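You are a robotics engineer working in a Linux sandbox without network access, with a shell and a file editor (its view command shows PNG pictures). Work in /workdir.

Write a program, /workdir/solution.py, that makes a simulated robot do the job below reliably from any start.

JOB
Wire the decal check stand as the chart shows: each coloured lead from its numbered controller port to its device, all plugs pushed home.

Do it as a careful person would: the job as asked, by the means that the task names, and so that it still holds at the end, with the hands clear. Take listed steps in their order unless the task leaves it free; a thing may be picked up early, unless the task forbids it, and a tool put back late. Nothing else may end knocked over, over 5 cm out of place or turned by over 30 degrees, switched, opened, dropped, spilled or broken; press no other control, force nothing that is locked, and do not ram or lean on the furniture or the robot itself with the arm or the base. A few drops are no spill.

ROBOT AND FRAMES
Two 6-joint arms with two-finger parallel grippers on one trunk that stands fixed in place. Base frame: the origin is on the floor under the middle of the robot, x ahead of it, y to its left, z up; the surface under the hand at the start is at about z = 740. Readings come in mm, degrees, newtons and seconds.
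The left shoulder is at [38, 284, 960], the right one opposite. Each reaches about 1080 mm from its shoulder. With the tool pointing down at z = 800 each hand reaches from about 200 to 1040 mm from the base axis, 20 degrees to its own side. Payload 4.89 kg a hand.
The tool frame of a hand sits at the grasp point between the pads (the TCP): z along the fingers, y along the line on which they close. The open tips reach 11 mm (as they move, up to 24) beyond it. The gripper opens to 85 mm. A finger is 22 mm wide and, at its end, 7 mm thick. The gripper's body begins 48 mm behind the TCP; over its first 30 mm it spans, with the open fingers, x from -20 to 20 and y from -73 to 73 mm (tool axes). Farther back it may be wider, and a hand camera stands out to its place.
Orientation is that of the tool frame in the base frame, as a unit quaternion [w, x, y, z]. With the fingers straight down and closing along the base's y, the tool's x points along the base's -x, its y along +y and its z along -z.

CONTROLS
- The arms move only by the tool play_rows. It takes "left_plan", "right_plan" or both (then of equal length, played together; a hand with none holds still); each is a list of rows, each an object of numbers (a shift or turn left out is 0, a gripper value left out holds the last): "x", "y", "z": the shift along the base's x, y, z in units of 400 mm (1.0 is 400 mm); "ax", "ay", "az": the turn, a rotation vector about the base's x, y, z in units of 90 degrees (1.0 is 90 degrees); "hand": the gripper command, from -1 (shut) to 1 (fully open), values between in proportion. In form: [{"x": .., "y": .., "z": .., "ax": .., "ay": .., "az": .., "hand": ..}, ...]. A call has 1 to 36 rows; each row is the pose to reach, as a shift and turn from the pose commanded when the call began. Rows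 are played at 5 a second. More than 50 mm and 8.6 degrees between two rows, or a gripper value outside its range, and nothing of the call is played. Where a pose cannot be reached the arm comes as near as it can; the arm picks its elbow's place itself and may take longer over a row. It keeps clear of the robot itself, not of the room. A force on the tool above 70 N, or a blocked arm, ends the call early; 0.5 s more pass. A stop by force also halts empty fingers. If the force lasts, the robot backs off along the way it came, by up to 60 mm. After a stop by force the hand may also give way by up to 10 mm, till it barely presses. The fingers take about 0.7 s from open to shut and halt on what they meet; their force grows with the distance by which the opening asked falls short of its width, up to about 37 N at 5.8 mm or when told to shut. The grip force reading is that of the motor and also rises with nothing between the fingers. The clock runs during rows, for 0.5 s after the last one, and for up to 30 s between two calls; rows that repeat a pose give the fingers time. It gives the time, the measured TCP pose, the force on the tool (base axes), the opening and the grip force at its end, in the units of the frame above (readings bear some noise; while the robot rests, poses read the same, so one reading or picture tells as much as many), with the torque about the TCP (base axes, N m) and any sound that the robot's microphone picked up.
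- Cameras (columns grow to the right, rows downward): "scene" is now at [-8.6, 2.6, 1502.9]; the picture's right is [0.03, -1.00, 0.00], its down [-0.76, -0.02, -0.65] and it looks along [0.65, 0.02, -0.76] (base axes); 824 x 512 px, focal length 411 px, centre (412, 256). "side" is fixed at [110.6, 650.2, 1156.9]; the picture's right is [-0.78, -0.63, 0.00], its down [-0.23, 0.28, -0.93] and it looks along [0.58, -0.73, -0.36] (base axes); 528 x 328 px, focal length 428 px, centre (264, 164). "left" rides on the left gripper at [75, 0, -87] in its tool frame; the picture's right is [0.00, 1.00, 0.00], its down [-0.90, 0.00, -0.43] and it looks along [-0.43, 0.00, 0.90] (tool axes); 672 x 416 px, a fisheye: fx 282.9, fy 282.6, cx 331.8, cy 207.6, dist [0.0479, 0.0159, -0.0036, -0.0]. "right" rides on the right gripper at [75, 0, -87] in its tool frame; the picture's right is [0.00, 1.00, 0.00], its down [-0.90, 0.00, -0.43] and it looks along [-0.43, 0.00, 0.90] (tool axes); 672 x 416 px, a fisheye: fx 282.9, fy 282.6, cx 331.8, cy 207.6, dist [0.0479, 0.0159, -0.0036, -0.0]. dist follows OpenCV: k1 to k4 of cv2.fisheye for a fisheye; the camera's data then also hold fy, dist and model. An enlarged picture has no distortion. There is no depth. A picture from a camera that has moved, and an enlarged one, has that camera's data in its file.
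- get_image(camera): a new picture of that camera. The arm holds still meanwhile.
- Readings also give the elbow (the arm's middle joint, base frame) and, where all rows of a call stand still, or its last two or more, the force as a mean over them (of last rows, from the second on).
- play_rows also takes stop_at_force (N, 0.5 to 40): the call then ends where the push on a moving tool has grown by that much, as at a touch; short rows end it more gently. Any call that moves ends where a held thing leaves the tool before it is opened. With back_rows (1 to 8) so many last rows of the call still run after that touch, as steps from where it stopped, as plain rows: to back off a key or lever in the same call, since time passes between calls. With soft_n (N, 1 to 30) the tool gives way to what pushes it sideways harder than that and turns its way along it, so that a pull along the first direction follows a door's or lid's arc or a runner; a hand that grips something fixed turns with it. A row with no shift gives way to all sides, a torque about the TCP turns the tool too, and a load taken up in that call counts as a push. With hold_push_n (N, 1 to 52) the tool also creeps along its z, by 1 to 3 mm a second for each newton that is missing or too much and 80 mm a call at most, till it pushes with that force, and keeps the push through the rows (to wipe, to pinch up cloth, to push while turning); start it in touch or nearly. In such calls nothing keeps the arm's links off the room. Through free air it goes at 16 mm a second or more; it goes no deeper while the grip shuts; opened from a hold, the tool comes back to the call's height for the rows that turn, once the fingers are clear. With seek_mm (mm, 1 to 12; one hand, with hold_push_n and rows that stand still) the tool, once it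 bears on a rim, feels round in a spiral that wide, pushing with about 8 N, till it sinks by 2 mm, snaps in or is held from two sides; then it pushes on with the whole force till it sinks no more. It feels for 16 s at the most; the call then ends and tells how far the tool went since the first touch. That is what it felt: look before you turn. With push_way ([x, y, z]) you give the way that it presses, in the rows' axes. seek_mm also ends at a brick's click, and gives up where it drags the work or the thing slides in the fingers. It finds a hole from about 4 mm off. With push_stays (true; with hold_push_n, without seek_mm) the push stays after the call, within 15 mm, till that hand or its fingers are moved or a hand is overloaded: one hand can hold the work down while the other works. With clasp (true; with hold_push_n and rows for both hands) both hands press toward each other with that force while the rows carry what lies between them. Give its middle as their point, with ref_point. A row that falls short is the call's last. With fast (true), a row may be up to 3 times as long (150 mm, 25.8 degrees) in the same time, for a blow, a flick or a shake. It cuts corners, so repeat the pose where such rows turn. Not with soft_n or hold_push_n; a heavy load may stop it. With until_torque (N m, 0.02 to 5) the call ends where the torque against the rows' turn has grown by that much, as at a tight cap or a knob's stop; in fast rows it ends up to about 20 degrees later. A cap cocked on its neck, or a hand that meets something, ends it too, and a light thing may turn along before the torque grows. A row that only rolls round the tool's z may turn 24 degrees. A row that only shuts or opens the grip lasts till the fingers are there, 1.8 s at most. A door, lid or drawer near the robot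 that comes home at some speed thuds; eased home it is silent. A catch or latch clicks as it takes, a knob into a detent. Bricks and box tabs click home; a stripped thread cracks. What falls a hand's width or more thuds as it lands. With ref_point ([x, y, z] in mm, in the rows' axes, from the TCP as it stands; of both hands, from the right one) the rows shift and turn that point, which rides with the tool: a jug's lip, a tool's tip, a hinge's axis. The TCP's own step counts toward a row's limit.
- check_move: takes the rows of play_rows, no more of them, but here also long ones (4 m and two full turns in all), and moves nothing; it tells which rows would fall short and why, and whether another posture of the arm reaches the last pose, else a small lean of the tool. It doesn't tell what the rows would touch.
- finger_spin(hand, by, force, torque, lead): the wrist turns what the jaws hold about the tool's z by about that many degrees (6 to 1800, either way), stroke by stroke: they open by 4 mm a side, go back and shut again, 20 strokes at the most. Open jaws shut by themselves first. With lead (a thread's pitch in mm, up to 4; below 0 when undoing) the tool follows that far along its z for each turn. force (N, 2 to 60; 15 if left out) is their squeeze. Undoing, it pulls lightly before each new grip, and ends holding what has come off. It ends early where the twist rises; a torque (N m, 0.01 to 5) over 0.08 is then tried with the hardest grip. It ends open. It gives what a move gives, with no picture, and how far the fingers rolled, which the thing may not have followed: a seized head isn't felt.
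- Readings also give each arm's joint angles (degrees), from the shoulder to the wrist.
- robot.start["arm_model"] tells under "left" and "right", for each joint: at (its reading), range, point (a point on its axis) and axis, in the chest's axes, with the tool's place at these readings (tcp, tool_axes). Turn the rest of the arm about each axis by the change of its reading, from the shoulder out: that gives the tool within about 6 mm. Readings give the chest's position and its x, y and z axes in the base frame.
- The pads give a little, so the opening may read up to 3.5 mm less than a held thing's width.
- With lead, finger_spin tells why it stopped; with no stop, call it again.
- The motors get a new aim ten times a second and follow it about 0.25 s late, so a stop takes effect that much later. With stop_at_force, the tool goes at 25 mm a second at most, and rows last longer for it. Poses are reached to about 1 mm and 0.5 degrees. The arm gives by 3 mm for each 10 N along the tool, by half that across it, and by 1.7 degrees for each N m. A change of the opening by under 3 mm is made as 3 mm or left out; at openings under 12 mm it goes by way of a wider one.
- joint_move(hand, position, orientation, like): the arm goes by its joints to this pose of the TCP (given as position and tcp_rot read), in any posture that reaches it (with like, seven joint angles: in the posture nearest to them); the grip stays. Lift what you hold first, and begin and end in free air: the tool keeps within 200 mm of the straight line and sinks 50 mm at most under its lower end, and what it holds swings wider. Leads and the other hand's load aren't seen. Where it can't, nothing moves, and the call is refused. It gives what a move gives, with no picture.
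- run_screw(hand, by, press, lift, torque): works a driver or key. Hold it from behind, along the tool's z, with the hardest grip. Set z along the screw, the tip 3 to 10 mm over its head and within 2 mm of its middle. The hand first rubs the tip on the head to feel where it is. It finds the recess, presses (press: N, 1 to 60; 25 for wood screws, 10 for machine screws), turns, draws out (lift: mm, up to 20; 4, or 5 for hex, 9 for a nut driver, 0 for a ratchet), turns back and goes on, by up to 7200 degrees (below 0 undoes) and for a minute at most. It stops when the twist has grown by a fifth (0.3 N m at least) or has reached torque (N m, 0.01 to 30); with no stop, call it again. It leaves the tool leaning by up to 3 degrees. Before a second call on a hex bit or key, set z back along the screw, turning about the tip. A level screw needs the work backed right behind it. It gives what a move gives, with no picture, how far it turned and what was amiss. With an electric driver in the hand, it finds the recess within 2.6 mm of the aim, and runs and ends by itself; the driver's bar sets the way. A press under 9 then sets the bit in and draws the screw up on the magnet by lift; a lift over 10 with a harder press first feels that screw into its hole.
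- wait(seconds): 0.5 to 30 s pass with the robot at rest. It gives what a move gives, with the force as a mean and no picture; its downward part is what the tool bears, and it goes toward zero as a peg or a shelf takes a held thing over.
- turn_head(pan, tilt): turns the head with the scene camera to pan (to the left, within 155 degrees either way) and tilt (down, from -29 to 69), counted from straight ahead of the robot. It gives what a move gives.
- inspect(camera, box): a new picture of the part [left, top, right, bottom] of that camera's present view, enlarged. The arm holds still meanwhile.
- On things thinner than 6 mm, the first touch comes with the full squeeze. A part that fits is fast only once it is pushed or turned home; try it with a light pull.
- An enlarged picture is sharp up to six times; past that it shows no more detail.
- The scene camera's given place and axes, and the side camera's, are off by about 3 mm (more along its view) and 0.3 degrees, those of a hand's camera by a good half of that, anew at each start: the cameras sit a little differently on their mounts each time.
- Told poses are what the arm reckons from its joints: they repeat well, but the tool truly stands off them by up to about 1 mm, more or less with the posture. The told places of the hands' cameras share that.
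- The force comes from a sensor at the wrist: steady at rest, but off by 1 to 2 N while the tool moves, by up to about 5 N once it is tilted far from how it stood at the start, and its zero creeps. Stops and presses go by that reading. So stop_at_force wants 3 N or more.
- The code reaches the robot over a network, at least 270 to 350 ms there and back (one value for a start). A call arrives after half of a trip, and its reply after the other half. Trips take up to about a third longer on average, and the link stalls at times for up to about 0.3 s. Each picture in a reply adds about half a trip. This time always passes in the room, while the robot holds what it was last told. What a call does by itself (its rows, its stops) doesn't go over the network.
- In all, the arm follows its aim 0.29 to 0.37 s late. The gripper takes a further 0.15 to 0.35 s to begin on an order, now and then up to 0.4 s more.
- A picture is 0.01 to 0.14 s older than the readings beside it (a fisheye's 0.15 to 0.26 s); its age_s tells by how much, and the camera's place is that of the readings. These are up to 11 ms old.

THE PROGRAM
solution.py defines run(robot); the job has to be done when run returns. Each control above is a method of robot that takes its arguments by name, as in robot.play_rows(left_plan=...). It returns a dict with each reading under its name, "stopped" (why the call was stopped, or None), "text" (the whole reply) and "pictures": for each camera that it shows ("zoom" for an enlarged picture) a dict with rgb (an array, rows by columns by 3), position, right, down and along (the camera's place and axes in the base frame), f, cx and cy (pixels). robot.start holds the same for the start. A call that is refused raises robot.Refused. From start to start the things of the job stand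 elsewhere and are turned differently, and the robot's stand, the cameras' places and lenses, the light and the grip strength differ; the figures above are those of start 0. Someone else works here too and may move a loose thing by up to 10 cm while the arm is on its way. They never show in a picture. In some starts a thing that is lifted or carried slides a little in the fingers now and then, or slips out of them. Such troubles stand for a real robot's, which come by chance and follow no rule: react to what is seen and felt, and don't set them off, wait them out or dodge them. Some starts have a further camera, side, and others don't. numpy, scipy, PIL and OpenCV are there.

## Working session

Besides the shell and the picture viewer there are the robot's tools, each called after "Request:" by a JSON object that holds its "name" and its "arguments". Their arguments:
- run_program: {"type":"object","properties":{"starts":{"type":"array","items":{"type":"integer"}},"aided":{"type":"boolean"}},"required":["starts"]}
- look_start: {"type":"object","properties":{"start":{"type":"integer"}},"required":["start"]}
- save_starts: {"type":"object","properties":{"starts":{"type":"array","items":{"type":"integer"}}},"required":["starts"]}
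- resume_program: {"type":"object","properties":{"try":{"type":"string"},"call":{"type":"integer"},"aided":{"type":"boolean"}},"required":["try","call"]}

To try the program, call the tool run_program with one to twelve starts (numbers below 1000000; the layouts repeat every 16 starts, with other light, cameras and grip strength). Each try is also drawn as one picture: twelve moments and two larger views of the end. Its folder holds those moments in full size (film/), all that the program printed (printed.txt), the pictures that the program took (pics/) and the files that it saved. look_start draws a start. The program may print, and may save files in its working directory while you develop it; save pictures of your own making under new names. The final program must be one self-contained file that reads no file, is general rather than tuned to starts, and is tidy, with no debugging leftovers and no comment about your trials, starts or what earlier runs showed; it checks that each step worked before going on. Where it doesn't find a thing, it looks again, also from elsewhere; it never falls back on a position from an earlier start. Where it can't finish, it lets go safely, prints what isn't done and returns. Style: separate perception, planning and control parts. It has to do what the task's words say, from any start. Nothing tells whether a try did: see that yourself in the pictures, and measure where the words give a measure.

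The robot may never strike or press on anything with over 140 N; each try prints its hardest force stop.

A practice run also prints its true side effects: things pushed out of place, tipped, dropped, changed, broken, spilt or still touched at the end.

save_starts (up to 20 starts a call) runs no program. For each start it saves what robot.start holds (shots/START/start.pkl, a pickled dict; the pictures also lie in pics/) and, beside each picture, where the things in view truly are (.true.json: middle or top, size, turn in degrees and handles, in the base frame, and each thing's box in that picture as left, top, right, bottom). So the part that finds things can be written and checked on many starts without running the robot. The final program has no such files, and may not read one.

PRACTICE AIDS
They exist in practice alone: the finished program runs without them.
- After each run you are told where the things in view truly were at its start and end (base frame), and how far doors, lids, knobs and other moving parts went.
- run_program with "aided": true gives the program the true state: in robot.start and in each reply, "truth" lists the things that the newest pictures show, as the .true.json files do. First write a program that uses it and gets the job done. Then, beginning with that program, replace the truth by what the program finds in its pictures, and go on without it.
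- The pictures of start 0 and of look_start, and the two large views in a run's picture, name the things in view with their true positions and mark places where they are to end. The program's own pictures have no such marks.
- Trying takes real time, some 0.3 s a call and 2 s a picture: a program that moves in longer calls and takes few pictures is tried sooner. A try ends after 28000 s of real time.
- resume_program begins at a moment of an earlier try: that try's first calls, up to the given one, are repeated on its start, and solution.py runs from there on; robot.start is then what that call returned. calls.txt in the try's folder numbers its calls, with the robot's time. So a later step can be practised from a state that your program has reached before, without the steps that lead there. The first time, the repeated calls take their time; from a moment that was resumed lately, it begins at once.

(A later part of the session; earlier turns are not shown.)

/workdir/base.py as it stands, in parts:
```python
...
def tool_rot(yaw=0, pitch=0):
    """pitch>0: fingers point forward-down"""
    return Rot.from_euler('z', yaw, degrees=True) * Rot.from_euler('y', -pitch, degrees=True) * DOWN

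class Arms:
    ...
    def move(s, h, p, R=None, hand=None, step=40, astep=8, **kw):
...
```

View /workdir/runs/002_start0/pics/004_zoom.png

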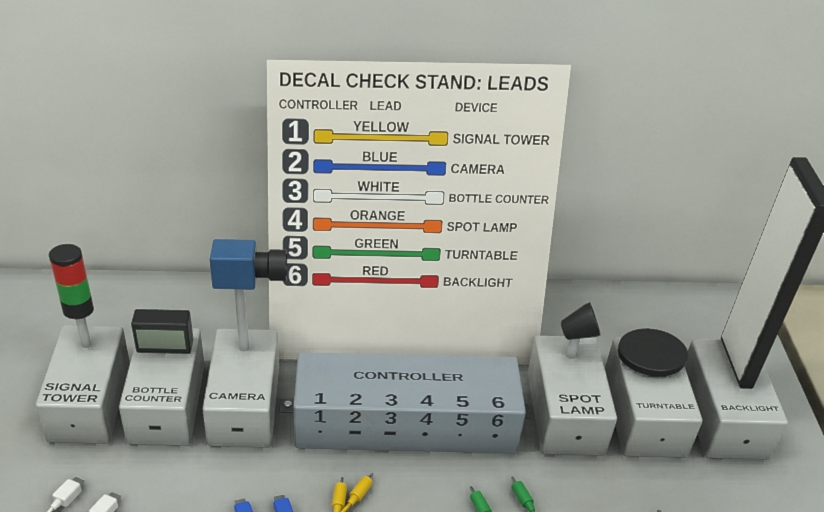

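View /workdir/runs/002_start0/pics/005_zoom.png

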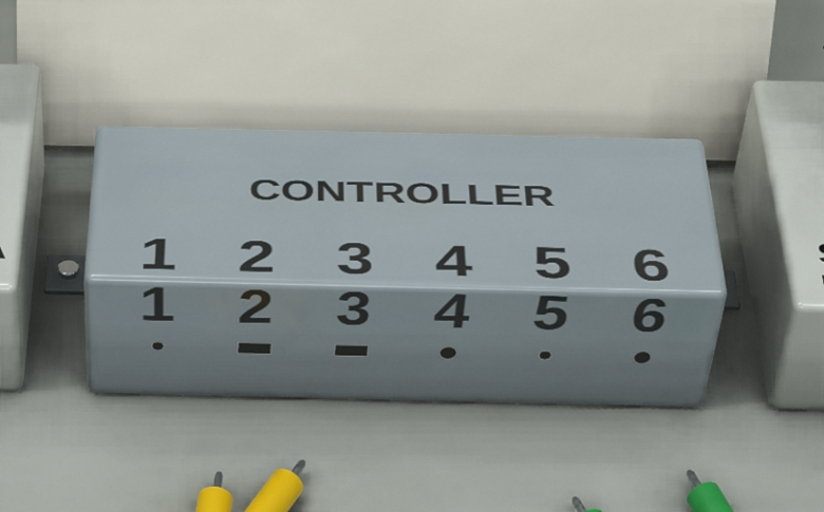

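View /workdir/runs/002_start0/pics/012_left.png

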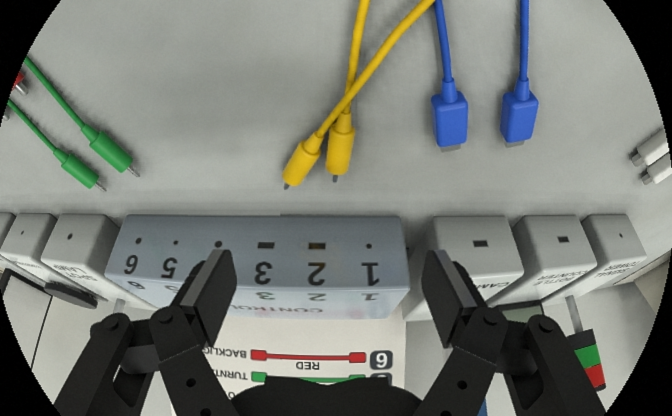

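View /workdir/runs/002_start0/pics/013_zoom.png

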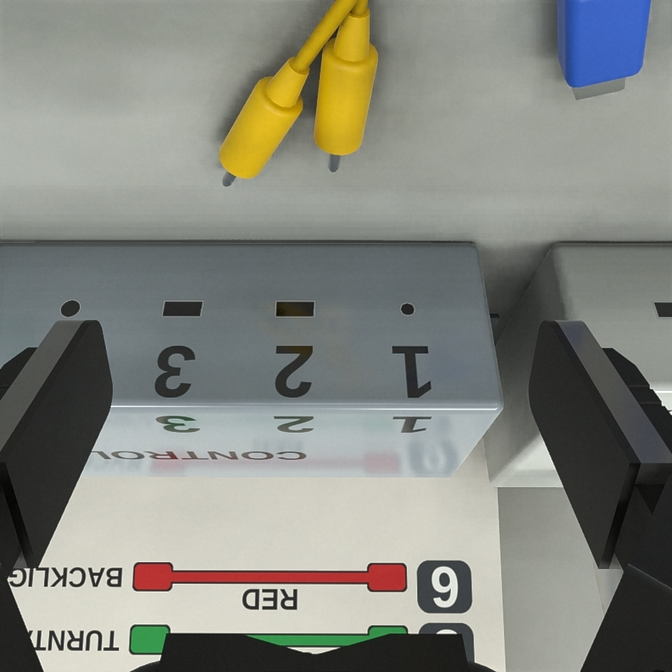

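View /workdir/runs/002_start0/pics/016_left.png

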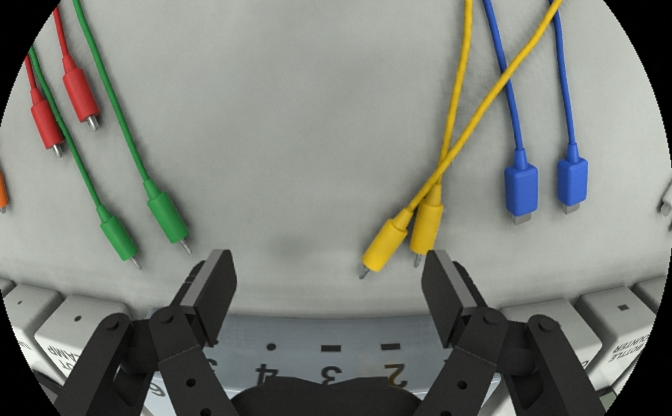

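View /workdir/runs/002_start0/pics/020_zoom.png

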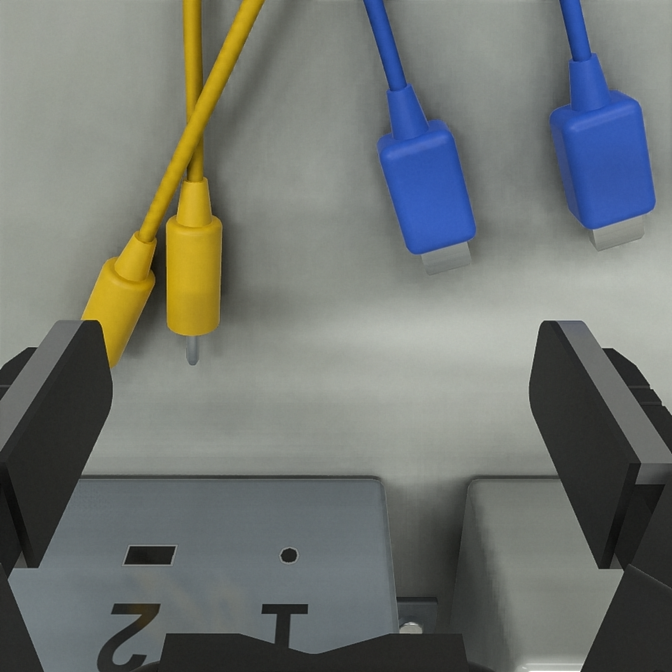

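View /workdir/runs/002_start0/pics/023_left.png

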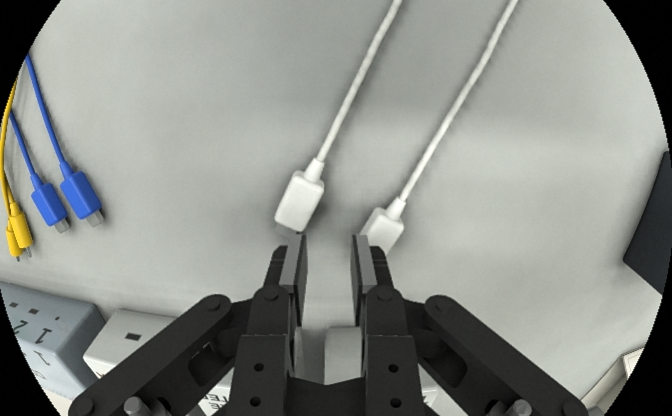

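```bash
cd /workdir; cat > geo.py <<'EOF'
import numpy as np, cv2, json
class Cam:
    def __init__(s, d):
        s.rgb = d.get('rgb'); s.p = np.array(d['position'], float)
        R = np.array([d['right'], d['down'], d['along']], float)
        u, _, vt = np.linalg.svd(R); s.R = u @ vt
        s.f = d['f']; s.fy = d.get('fy', d['f']); s.c = np.array([d['cx'], d['cy']], float)
        s.k = np.array(d['dist'], float) if d.get('model') == 'fisheye' else None
    def project(s, P):
        q = (np.asarray(P, float) - s.p) @ s.R.T
        if s.k is None:
            return q[..., :2] / q[..., 2:] * [s.f, s.fy] + s.c
        r = np.hypot(q[..., 0], q[..., 1]) + 1e-9; t = np.arctan2(r, q[..., 2]); t2 = t * t
        td = t * (1 + t2 * (s.k[0] + t2 * (s.k[1] + t2 * (s.k[2] + t2 * s.k[3]))))
        return q[..., :2] * (td / r)[..., None] * [s.f, s.fy] + s.c
    def ray(s, uv):
        m = (np.asarray(uv, float) - s.c) / [s.f, s.fy]
        if s.k is None:
            d = np.concatenate([m, np.ones_like(m[..., :1])], -1)
        else:
            td = np.linalg.norm(m, axis=-1) + 1e-9; t = td.copy()
            for _ in range(8):
                t2 = t * t; t = td / (1 + t2 * (s.k[0] + t2 * (s.k[1] + t2 * (s.k[2] + t2 * s.k[3]))))
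            d = np.concatenate([m * (np.sin(t) / td)[..., None], np.cos(t)[..., None]], -1)
        d = d @ s.R
        return d / np.linalg.norm(d, axis=-1, keepdims=True)
    def on_z(s, uv, z):
        d = s.ray(uv); return s.p + d * ((z - s.p[2]) / d[..., 2])[..., None]
def load(path):
    d = json.load(open(path + '.json')); d['rgb'] = cv2.imread(path + '.png')[..., ::-1].copy(); return Cam(d)
def tri(obs):
    A = np.zeros((3, 3)); b = np.zeros(3)
    for c, uv in obs:
        d = c.ray(uv); M = np.eye(3) - np.outer(d, d); A += M; b += M @ c.p
    P = np.linalg.solve(A, b)
    return P, [float(np.linalg.norm(np.cross(P - c.p, c.ray(uv)))) for c, uv in obs]
EOF
python3 -c "
from geo import *
np.set_printoptions(precision=1,suppress=True)
P='runs/002_start0/pics/'
a=load(P+'013_zoom');b=load(P+'020_zoom');s=load(P+'005_zoom');s4=load(P+'004_zoom')
print('p1',tri([(a,(407,309)),(b,(289,555))]),tri([(a,(407,309)),(b,(289,555)),(s,(158,346))]))
p2=tri([(a,(295,309)),(b,(150,555))]);print('p2',p2)
z=p2[0][2]
for uv in [(73,425),(155,428),(237,430),(320,432),(355,432.5),(390,433),(425,434),(460,435),(495,436),(580,438),(662,439.5),(746,441)]: print(s4.on_z(uv,z))
print('corner top',tri([(a,(503,405)),(s,(87,276))]))
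print('ytip',tri([(a,(334,170)),(b,(193,364))]),'y front',b.on_z((193,332),747),'rear',b.on_z((193,222),747),b.on_z((193,180),747))
print('blue',[b.on_z(u,754) for u in [(381,143),(452,123),(410,252),(476,237)]])
print('nose',[b.on_z(u,749) for u in [(425,268),(470,258)]])
"

```

```text
p1 (array([784.2,  29.8, 770.4]), [0.21493418867224745, 0.21493418867212724]) (array([786.9,  31.3, 768.9]), [1.2331082360403138, 1.651043732715069, 2.7588355016986013])
p2 (array([784. , -10. , 770.5]), [0.19804149591140738, 0.19804149591144504])
[787.6 318.1 770.5]
[785.6 223.2 770.5]
[785.3 129.1 770.5]
[785.1  34.2 770.5]
[785.5  -5.7 770.5]
[786.  -45.5 770.5]
[785.6 -85.3 770.5]
[ 785.3 -125.   770.5]
[ 784.9 -164.7  770.5]
[ 784.7 -260.6  770.5]
[ 785.3 -353.   770.5]
[ 785.9 -447.4  770.5]
corner top (array([793.9,  62. , 801.2]), [1.0660631855727034, 1.06606318557261])
ytip (array([732.3,   3.3, 749.8]), [0.010443803852922654, 0.010443803853103083]) y front [723.4   3.6 747. ] rear [689.6   6.9 747. ] [678.2   8.1 747. ]
blue [array([666.6,  53.5, 754. ]), array([662. ,  69.2, 754. ]), array([694.7,  61.6, 754. ]), array([690.5,  77.5, 754. ])]
nose [array([702. ,  66.5, 749. ]), array([699.1,  77.9, 749. ])]
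```

View /workdir/runs/002_start0/pics/025_side.png

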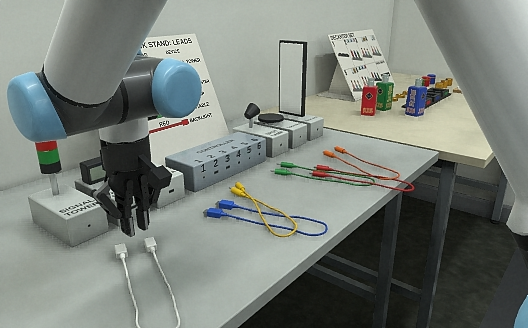

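```bash
cd /workdir; cat > ex.py <<'EOF'
def show(tag, r, h):
    extra=[l for l in r['text'].split('\n') if not l.startswith(('left','right','chest','head','time'))]
    print(tag, r['time'], r[h+'_position'], r[h+'_contact_force'], r[h+'_torque'], r[h+'_gripper_width'], r[h+'_grasp_force'], r['stopped'], extra)
def truth(r,name):
    return [(t['centre'],t['yaw'],t['tilt']) for t in r['truth'] if t['name']==name]
def run(robot):
    A = Arms(robot); P=15
    A.move('left', [450, 450, 1000]);A.move('right', [450, -480, 1000])
    for h,name,c,yaw,port,nose in [('right','green',(700,-150),20,(784,-130,770.4),14),('left','blue',(672,107),20,(784,125,770.4),9),('right','orange',(672,-339),-15,(784,-265,770.4),9)]:
        R=tool_rot(yaw,P); a=np.array([np.cos(np.radians(yaw)),np.sin(np.radians(yaw)),0])
        g=np.array([c[0],c[1],747.])-a*((nose-11)/2+3)
        off=R.apply([0,0,17.5])
        A.move(h,g-off+[0,0,120],R,hand=30/42.5-1)
        A.move(h,g-off+[0,0,30],R)
        robot.get_image(camera=h)
        r=A.move(h,g-off+[0,0,-6],R,step=4,stop_at_force=4); show('touch',r,h)
        p=np.array(r[h+'_position'])
        r=A.move(h,p+[0,0,2],R); show('up',r,h)
        robot.inspect(camera=h,box=[270,190,395,315])
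        r=A.move(h,p+[0,0,2],R,hand=-1); r=A.last=robot.wait(seconds=0.7); show('grip',r,h)
        p=np.array(r[h+'_position'])
        robot.inspect(camera=h,box=[270,190,395,315])
        inhand=R.inv().apply(g+a*(18+nose)-p); print('tip in hand',inhand)
        A.move(h,p+[0,0,35],R)
        robot.get_image(camera=h)
        r=robot.inspect(camera=h,box=[270,190,395,315]); print(truth(r,name+' plug'))
        R=tool_rot(0,P); tgt=np.array(port)-R.apply(inhand)
        r=A.move(h,tgt+[-25,0,10],R,step=20)
        r=A.move(h,tgt+[-6,0,0],R,step=10);show('pre',r,h)
        r=robot.inspect(camera=h,box=[270,200,395,325]); print(truth(r,name+' plug'))
        r=A.move(h,tgt+[nose+4,0,0],R,step=2,stop_at_force=5);show('in',r,h); print('  want',tgt+[nose,0,0])
        r=robot.inspect(camera=h,box=[270,200,395,325]); print(truth(r,name+' plug'))
        r=A.last=robot.play_rows(**{h+'_plan':[{}]*10},hold_push_n=25,seek_mm=4,push_way=[1,0,0]);show('seek',r,h)
        r=robot.inspect(camera=h,box=[270,200,395,325]); print(truth(r,name+' plug'))
        r=A.last=robot.wait(seconds=0.5);show('wait',r,h)
        p=np.array(r[h+'_position'])
        r=A.move(h,p+[-1,0,0],R);show('pull',r,h)
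        r=A.move(h,p+[-1,0,0],R,hand=24/42.5-1);r=A.last=robot.wait(seconds=0.7);show('open',r,h)
        A.move(h,p+[-15,0,50],R)
        r=robot.get_image(camera=h); print(truth(r,name+' plug'))
        r=robot.inspect(camera=h,box=[240,120,425,305])
        A.move(h,[500,400 if h=='left' else -400,950],R)
    robot.get_image(camera='scene')
EOF
cat base.py ex.py > solution.py
```

```text
(no output)
```

Request:
{"name": "run_program", "arguments": {"starts": [0], "aided": true}}

```text
start 0: the program ran to its end; ended at 128 s after 84 calls; force stops 0; side effects: none; picture: runs/003_start0/film.png
truly, at the start (base frame, mm): yellow lead middle [592.0, 38.0, 747.0]; yellow plug middle [706.0, 6.0, 748.0], turned 84.0 degrees; yellow plug middle [718.0, -19.0, 747.0], turned 62.0 degrees; white lead middle [573.0, 343.0, 743.0]; white plug middle [699.0, 309.0, 747.0], turned -116.0 degrees; white plug middle [677.0, 264.0, 747.0], turned -116.0 degrees; blue lead middle [554.0, 45.0, 743.0]; blue plug middle [672.0, 107.0, 747.0], turned -70.0 degrees; blue plug middle [679.0, 65.0, 747.0], turned -72.0 degrees; orange lead middle [546.0, -325.0, 744.0]; orange plug middle [672.0, -339.0, 747.0], turned -105.0 degrees; orange plug middle [665.0, -388.0, 747.0], turned -107.0 degrees; green lead middle [584.0, -217.0, 743.0]; green plug middle [700.0, -150.0, 747.0], turned -70.0 degrees; green plug middle [716.0, -197.0, 747.0], turned -71.0 degrees; red lead middle [499.0, -252.0, 744.0]
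truly, at the end (base frame, mm): yellow lead middle [603.0, 58.0, 746.0]; yellow plug middle [706.0, 4.0, 747.0], turned 79.0 degrees; yellow plug middle [717.0, -19.0, 747.0], turned 61.0 degrees; white lead middle [573.0, 343.0, 743.0]; white plug middle [699.0, 309.0, 747.0], turned -116.0 degrees; white plug middle [677.0, 264.0, 747.0], turned -116.0 degrees; blue lead middle [619.0, 105.0, 748.0]; blue plug middle [769.0, 125.0, 770.0], turned -90.0 degrees; blue plug middle [716.0, 50.0, 747.0], turned -88.0 degrees; orange lead middle [618.0, -300.0, 748.0]; orange plug middle [769.0, -265.0, 770.0], turned -90.0 degrees; orange plug middle [700.0, -410.0, 747.0], turned -119.0 degrees; green lead middle [622.0, -177.0, 748.0]; green plug middle [771.0, -130.0, 770.0], turned -90.0 degrees; green plug middle [724.0, -198.0, 747.0], turned -68.0 degrees; red lead middle [501.0, -247.0, 743.0]
62.1, 125.1, 791.5] [-2.1, 0.5, -3.0] [-0.1, 0.2, -0.03] 18.1 37.2 None []
open 78.9 [763.8, 125.4, 794.1] [0.8, 0.8, -0.6] [-0.11, 0.09, -0.04] 24.1 0.0 None []
[([769.0, 125.0, 770.0], -90.0, 90), ([716.0, 50.0, 747.0], -88.0, 90)]
touch 92.0 [665.5, -337.1, 765.6] [0.7, 0.6, 0.1] [-0.1, 0.02, -0.02] 30.3 0.0 stopped in row 10 (right hand): the force on the tool changed by as much as was asked; the commanded pose now lies on the row's line, as far along as the tool got ["stopped in row 10 (right hand): the force on the tool changed by as much as was asked; the commanded pose now lies on the row's line, as far along as the tool got"]
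up 93.3 [665.3, -338.1, 767.8] [-0.3, 1.2, -1.2] [-0.17, -0.08, -0.04] 30.3 0.0 None []
grip 96.6 [666.2, -336.6, 767.9] [0.1, 0.7, -1.6] [-0.11, -0.03, -0.03] 13.7 36.9 None []
tip in hand [-24.75030129  -0.81707152  28.26909541]
[([672.0, -338.0, 782.0], -105.0, 90), ([665.0, -388.0, 747.0], -107.0, 90)]
pre 103.3 [747.2, -264.7, 790.9] [-0.5, 0.4, -0.3] [-0.05, -0.06, -0.02] 13.7 36.8 None []
[([754.0, -265.0, 770.0], -90.0, 90), ([693.0, -405.0, 747.0], -114.0, 90)]
in 106.0 [754.1, -265.2, 790.6] [-1.0, -0.2, -1.5] [-0.13, -0.01, -0.06] 13.7 36.6 stopped in row 7 (right hand): the force on the tool changed by as much as was asked; the commanded pose now lies on the row's line, as far along as the tool got ["stopped in row 7 (right hand): the force on the tool changed by as much as was asked; the commanded pose now lies on the row's line, as far along as the tool got"]
  want [ 761.7764645  -264.18292848  791.3       ]
[([761.0, -265.0, 770.0], -90.0, 90), ([693.0, -405.0, 747.0], -114.0, 90)]
seek 115.7 [764.0, -264.6, 792.0] [-1.8, 0.7, -0.9] [-0.18, -0.09, -0.03] 13.7 36.9 stopped in row 10 (right hand): it sank and bears again, or is held from two sides; the commanded pose is now the measured one ['the right tool went since the first touch: [9.0, 0.2, 1.4]', 'heard: snap', 'stopped in row 10 (right hand): it sank and bears again, or is held from two sides; the commanded pose is now the measured one']
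[([769.0, -265.0, 771.0], -90.0, 87), ([700.0, -410.0, 747.0], -119.0, 90)]
wait 117.5 [764.0, -264.6, 792.0] [-0.8, 0.5, -1.0] [-0.11, -0.1, -0.03] 13.7 36.9 None []
pull 118.8 [762.6, -265.1, 790.3] [-2.8, -1.4, -5.4] [-0.18, 0.18, -0.09] 13.7 36.5 None []
open 122.3 [763.6, -264.0, 793.7] [0.2, 0.4, -0.7] [-0.05, -0.01, -0.03] 23.7 0.2 None []
[([769.0, -265.0, 770.0], -90.0, 91), ([700.0, -410.0, 747.0], -119.0, 90)]
```

```bash
cd /workdir; cut -c1-330 runs/003_start0/printed.txt | sed 's/stopped in row/SIR/; s/: the force on the tool changed.*//' | head -36
cat > sheet.py <<'EOF'
import sys,glob,cv2,numpy as np
def sheet(files,out,w=400,cols=4):
    ims=[]
    for f in files:
        im=cv2.imread(f) if isinstance(f,str) else f
        im=cv2.resize(im,(w,int(im.shape[0]*w/im.shape[1])),interpolation=cv2.INTER_AREA)
        if isinstance(f,str): cv2.putText(im,f.split('/')[-1][:-4],(3,14),0,0.45,(255,0,255),1)
        ims.append(im)
    rows=[]
    for i in range(0,len(ims),cols):
        r=ims[i:i+cols]; h=max(a.shape[0] for a in r); R=np.zeros((h,w*cols,3),np.uint8)
        for j,a in enumerate(r): R[:a.shape[0],j*w:(j+1)*w]=a
        rows.append(R)
    cv2.imwrite(out,np.vstack(rows))
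if __name__=='__main__':
    sheet(sys.argv[4:],sys.argv[1],int(sys.argv[2]),int(sys.argv[3]))
EOF
python3 sheet.py v/a.png 260 7 runs/003_start0/pics/*zoom.png
```

```text
touch 13.5 [691.7, -152.8, 765.8] [-0.1, 0.8, 0.0] [-0.09, -0.02, -0.02] 30.0 0.1 SIR 10 (right hand)
up 14.9 [691.4, -152.5, 767.6] [0.4, 0.3, -0.7] [-0.02, 0.02, -0.02] 30.0 0.1 None []
grip 18.2 [691.5, -152.7, 767.6] [0.2, 0.3, -0.9] [-0.02, -0.01, -0.01] 14.1 36.8 None []
tip in hand [-29.83849999  -0.37000114  29.32189129]
[([700.0, -150.0, 783.0], -70.0, 90), ([716.0, -198.0, 747.0], -71.0, 90)]
pre 24.5 [742.2, -129.3, 790.1] [0.0, 0.9, -0.4] [-0.14, -0.01, -0.03] 14.1 36.7 None []
[([751.0, -129.0, 770.0], -90.0, 90), ([722.0, -197.0, 747.0], -69.0, 90)]
in 27.5 [753.0, -130.0, 790.6] [-1.3, 0.2, -1.0] [-0.11, 0.0, -0.04] 14.1 37.1 SIR 8 (right hand)
  want [ 761.58915834 -129.62999886  791.        ]
[([761.0, -130.0, 770.0], -90.0, 90), ([724.0, -198.0, 747.0], -69.0, 90)]
seek 33.5 [767.7, -129.8, 791.7] [-1.0, -0.8, 0.0] [-0.04, 0.05, -0.01] 14.1 37.1 SIR 10 (right hand): it sank and bears again, or is held from two sides; the commanded pose is now the measured one ['the right tool went since the first touch: [14.3, 0.4, 1.0]', 'heard: snap', 'stopped in row 10 (right hand): it sank a
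[([771.0, -130.0, 770.0], -90.0, 90), ([724.0, -198.0, 747.0], -69.0, 90)]
wait 35.3 [767.7, -129.8, 791.7] [-0.2, 0.0, -0.8] [-0.07, -0.01, 0.0] 14.1 37.4 None []
pull 36.9 [764.6, -130.3, 789.6] [-5.1, 0.9, -4.7] [-0.14, 0.25, -0.03] 14.1 36.6 None []
open 39.7 [768.2, -129.6, 793.4] [-4.4, -0.4, -1.4] [-0.09, -0.01, -0.04] 24.8 0.8 None []
[([771.0, -130.0, 770.0], -90.0, 91), ([724.0, -197.0, 747.0], -69.0, 90)]
touch 53.6 [666.2, 104.7, 765.6] [1.4, 0.5, 0.5] [-0.04, 0.15, 0.02] 29.6 0.1 SIR 9 (left hand)
up 54.9 [666.4, 104.7, 767.7] [1.0, 0.2, 0.3] [-0.03, 0.14, 0.02] 29.6 0.1 None []
grip 58.2 [666.4, 104.8, 767.9] [0.8, 0.2, 0.8] [-0.03, 0.07, 0.01] 18.1 37.1 None []
tip in hand [-24.54860389   0.15201096  28.21505076]
[([672.0, 107.0, 781.0], -70.0, 90), ([679.0, 65.0, 747.0], -72.0, 90)]
pre 64.7 [747.0, 124.8, 791.0] [0.6, 0.8, 0.2] [-0.12, 0.11, -0.03] 18.1 37.2 None []
[([754.0, 124.0, 770.0], -90.0, 90), ([684.0, 64.0, 747.0], -64.0, 90)]
in 67.4 [754.9, 124.7, 790.9] [0.4, 1.4, 0.0] [-0.15, 0.22, -0.03] 18.1 36.9 SIR 7 (left hand)
  want [761.98527701 124.84798904 791.3       ]
[([761.0, 124.0, 770.0], -90.0, 90), ([715.0, 51.0, 747.0], -88.0, 90)]
seek 72.3 [763.7, 125.2, 793.2] [-0.8, 0.6, -0.2] [-0.06, 0.06, 0.0] 18.1 36.5 SIR 10 (left hand): it sank and bears again, or is held from two sides; the commanded pose is now the measured one ['the left tool went since the first touch: [8.4, 0.6, 2.1]', 'heard: snap', 'stopped in row 10 (left hand): it sank and bear
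[([769.0, 125.0, 772.0], -90.0, 85), ([715.0, 51.0, 747.0], -88.0, 90)]
wait 74.1 [763.7, 125.3, 793.2] [0.1, -0.1, -0.5] [-0.04, 0.11, 0.0] 18.1 36.5 None []
pull 75.4 [762.1, 125.1, 791.5] [-2.1, 0.5, -3.0] [-0.1, 0.2, -0.03] 18.1 37.2 None []
open 78.9 [763.8, 125.4, 794.1] [0.8, 0.8, -0.6] [-0.11, 0.09, -0.04] 24.1 0.0 None []
[([769.0, 125.0, 770.0], -90.0, 90), ([716.0, 50.0, 747.0], -88.0, 90)]
touch 92.0 [665.5, -337.1, 765.6] [0.7, 0.6, 0.1] [-0.1, 0.02, -0.02] 30.3 0.0 SIR 10 (right hand)
up 93.3 [665.3, -338.1, 767.8] [-0.3, 1.2, -1.2] [-0.17, -0.08, -0.04] 30.3 0.0 None []
grip 96.6 [666.2, -336.6, 767.9] [0.1, 0.7, -1.6] [-0.11, -0.03, -0.03] 13.7 36.9 None []
tip in hand [-24.75030129  -0.81707152  28.26909541]
```

View /workdir/v/a.png

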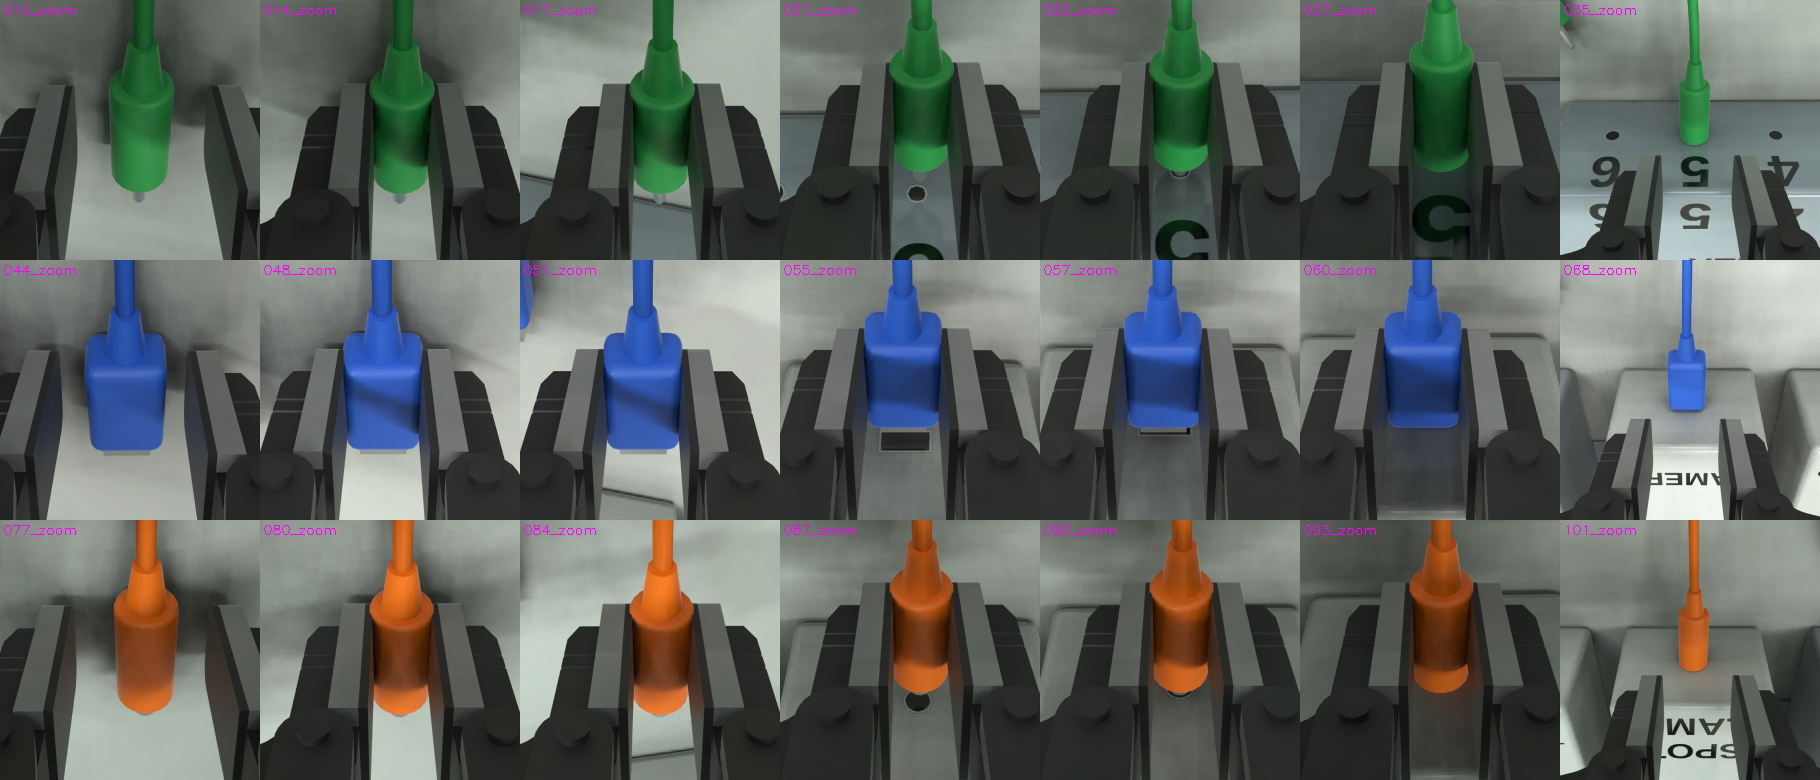

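```bash
cd /workdir; cat > ex.py <<'EOF'
import sys
def look(A,robot,h,pt,yaw,pitch,dist,half=45):
    R=tool_rot(yaw,pitch)
    along=R.apply([-0.43,0,0.9028]); cam=np.array(pt)-along*dist
    A.move(h,cam-R.apply([75,0,-87]),R)
    return robot.inspect(camera=h,box=[332-half,208-half,332+half,208+half])
def run(robot):
    A = Arms(robot); P=15
    A.move('left', [380, 500, 1100]);A.move('right', [380, -500, 1100])
    robot.get_image(camera='scene')
    robot.inspect(camera='scene',box=[220,200,620,360])
    for h,c,yaw in [('right',(700,-150,747),20),('right',(672,-339,747),-15),('left',(672,107,747),20),('left',(699,309,747),-26)]:
        for dy,p,d in [(0,-25.5,190),(90 if h=='right' else -90,-25.5,190),(90 if h=='right' else -90,25,170),(130 if h=='right' else -130,25,190)]:
            if dy and abs(dy)>100: 
                continue
            look(A,robot,h,c,yaw+dy,p,d,55)
        A.move(h,[550,450 if h=='left' else -450,1000],tool_rot())
    look(A,robot,'left',(785,125,770),0,40,150,40)
    look(A,robot,'left',(785,30,770),0,40,150,40)
    A.move('left',[550,450,1000],tool_rot())
    robot.inspect(camera='side',box=[220,30,340,170])
    robot.inspect(camera='side',box=[20,90,200,260])
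    robot.inspect(camera='scene',box=[490,80,660,240])
    robot.inspect(camera='scene',box=[270,110,420,230])
EOF
cat base.py ex.py > solution.py
```

```text
(no output)
```

Request:
{"name": "run_program", "arguments": {"starts": [0]}}

```text
start 0: the program ran to its end; ended at 77 s after 41 calls; force stops 0; side effects: none; picture: runs/004_start0/film.png
truly, at the start (base frame, mm): yellow lead middle [592.0, 38.0, 747.0]; yellow plug middle [706.0, 6.0, 748.0], turned 84.0 degrees; yellow plug middle [718.0, -19.0, 747.0], turned 62.0 degrees; white lead middle [573.0, 343.0, 743.0]; white plug middle [699.0, 309.0, 747.0], turned -116.0 degrees; white plug middle [677.0, 264.0, 747.0], turned -116.0 degrees; blue lead middle [554.0, 45.0, 743.0]; blue plug middle [672.0, 107.0, 747.0], turned -70.0 degrees; blue plug middle [679.0, 65.0, 747.0], turned -72.0 degrees; orange lead middle [546.0, -325.0, 744.0]; orange plug middle [672.0, -339.0, 747.0], turned -105.0 degrees; orange plug middle [665.0, -388.0, 747.0], turned -107.0 degrees; green lead middle [584.0, -217.0, 743.0]; green plug middle [700.0, -150.0, 747.0], turned -70.0 degrees; green plug middle [716.0, -197.0, 747.0], turned -71.0 degrees; red lead middle [499.0, -252.0, 744.0]
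truly, at the end (base frame, mm): yellow lead middle [592.0, 38.0, 747.0]; yellow plug middle [706.0, 6.0, 748.0], turned 84.0 degrees; yellow plug middle [718.0, -19.0, 747.0], turned 62.0 degrees; white lead middle [573.0, 343.0, 743.0]; white plug middle [699.0, 309.0, 747.0], turned -116.0 degrees; white plug middle [677.0, 264.0, 747.0], turned -116.0 degrees; blue lead middle [554.0, 45.0, 743.0]; blue plug middle [672.0, 107.0, 747.0], turned -70.0 degrees; blue plug middle [679.0, 65.0, 747.0], turned -72.0 degrees; orange lead middle [546.0, -325.0, 744.0]; orange plug middle [672.0, -339.0, 747.0], turned -105.0 degrees; orange plug middle [665.0, -388.0, 747.0], turned -107.0 degrees; green lead middle [584.0, -217.0, 743.0]; green plug middle [700.0, -150.0, 747.0], turned -70.0 degrees; green plug middle [716.0, -197.0, 747.0], turned -71.0 degrees; red lead middle [499.0, -252.0, 744.0]
```

```bash
cd /workdir; ls runs/004_start0/pics/*.png; python3 sheet.py v/a.png 440 4 $(ls runs/004_start0/pics/*zoom.png | sed -n 2,13p);  python3 sheet.py v/b.png 600 3 $(ls runs/004_start0/pics/*zoom.png | sed -n 14,20p)
```

```text
runs/004_start0/pics/000_left.png
runs/004_start0/pics/000_right.png
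runs/004_start0/pics/000_scene.png
runs/004_start0/pics/000_side.png
runs/004_start0/pics/004_scene.png
runs/004_start0/pics/005_zoom.png
runs/004_start0/pics/007_zoom.png
runs/004_start0/pics/010_zoom.png
runs/004_start0/pics/013_zoom.png
runs/004_start0/pics/017_zoom.png
runs/004_start0/pics/019_zoom.png
runs/004_start0/pics/022_zoom.png
runs/004_start0/pics/026_zoom.png
runs/004_start0/pics/028_zoom.png
runs/004_start0/pics/031_zoom.png
runs/004_start0/pics/035_zoom.png
runs/004_start0/pics/037_zoom.png
runs/004_start0/pics/040_zoom.png
runs/004_start0/pics/044_zoom.png
runs/004_start0/pics/046_zoom.png
runs/004_start0/pics/049_zoom.png
runs/004_start0/pics/050_zoom.png
runs/004_start0/pics/051_zoom.png
runs/004_start0/pics/052_zoom.png
```

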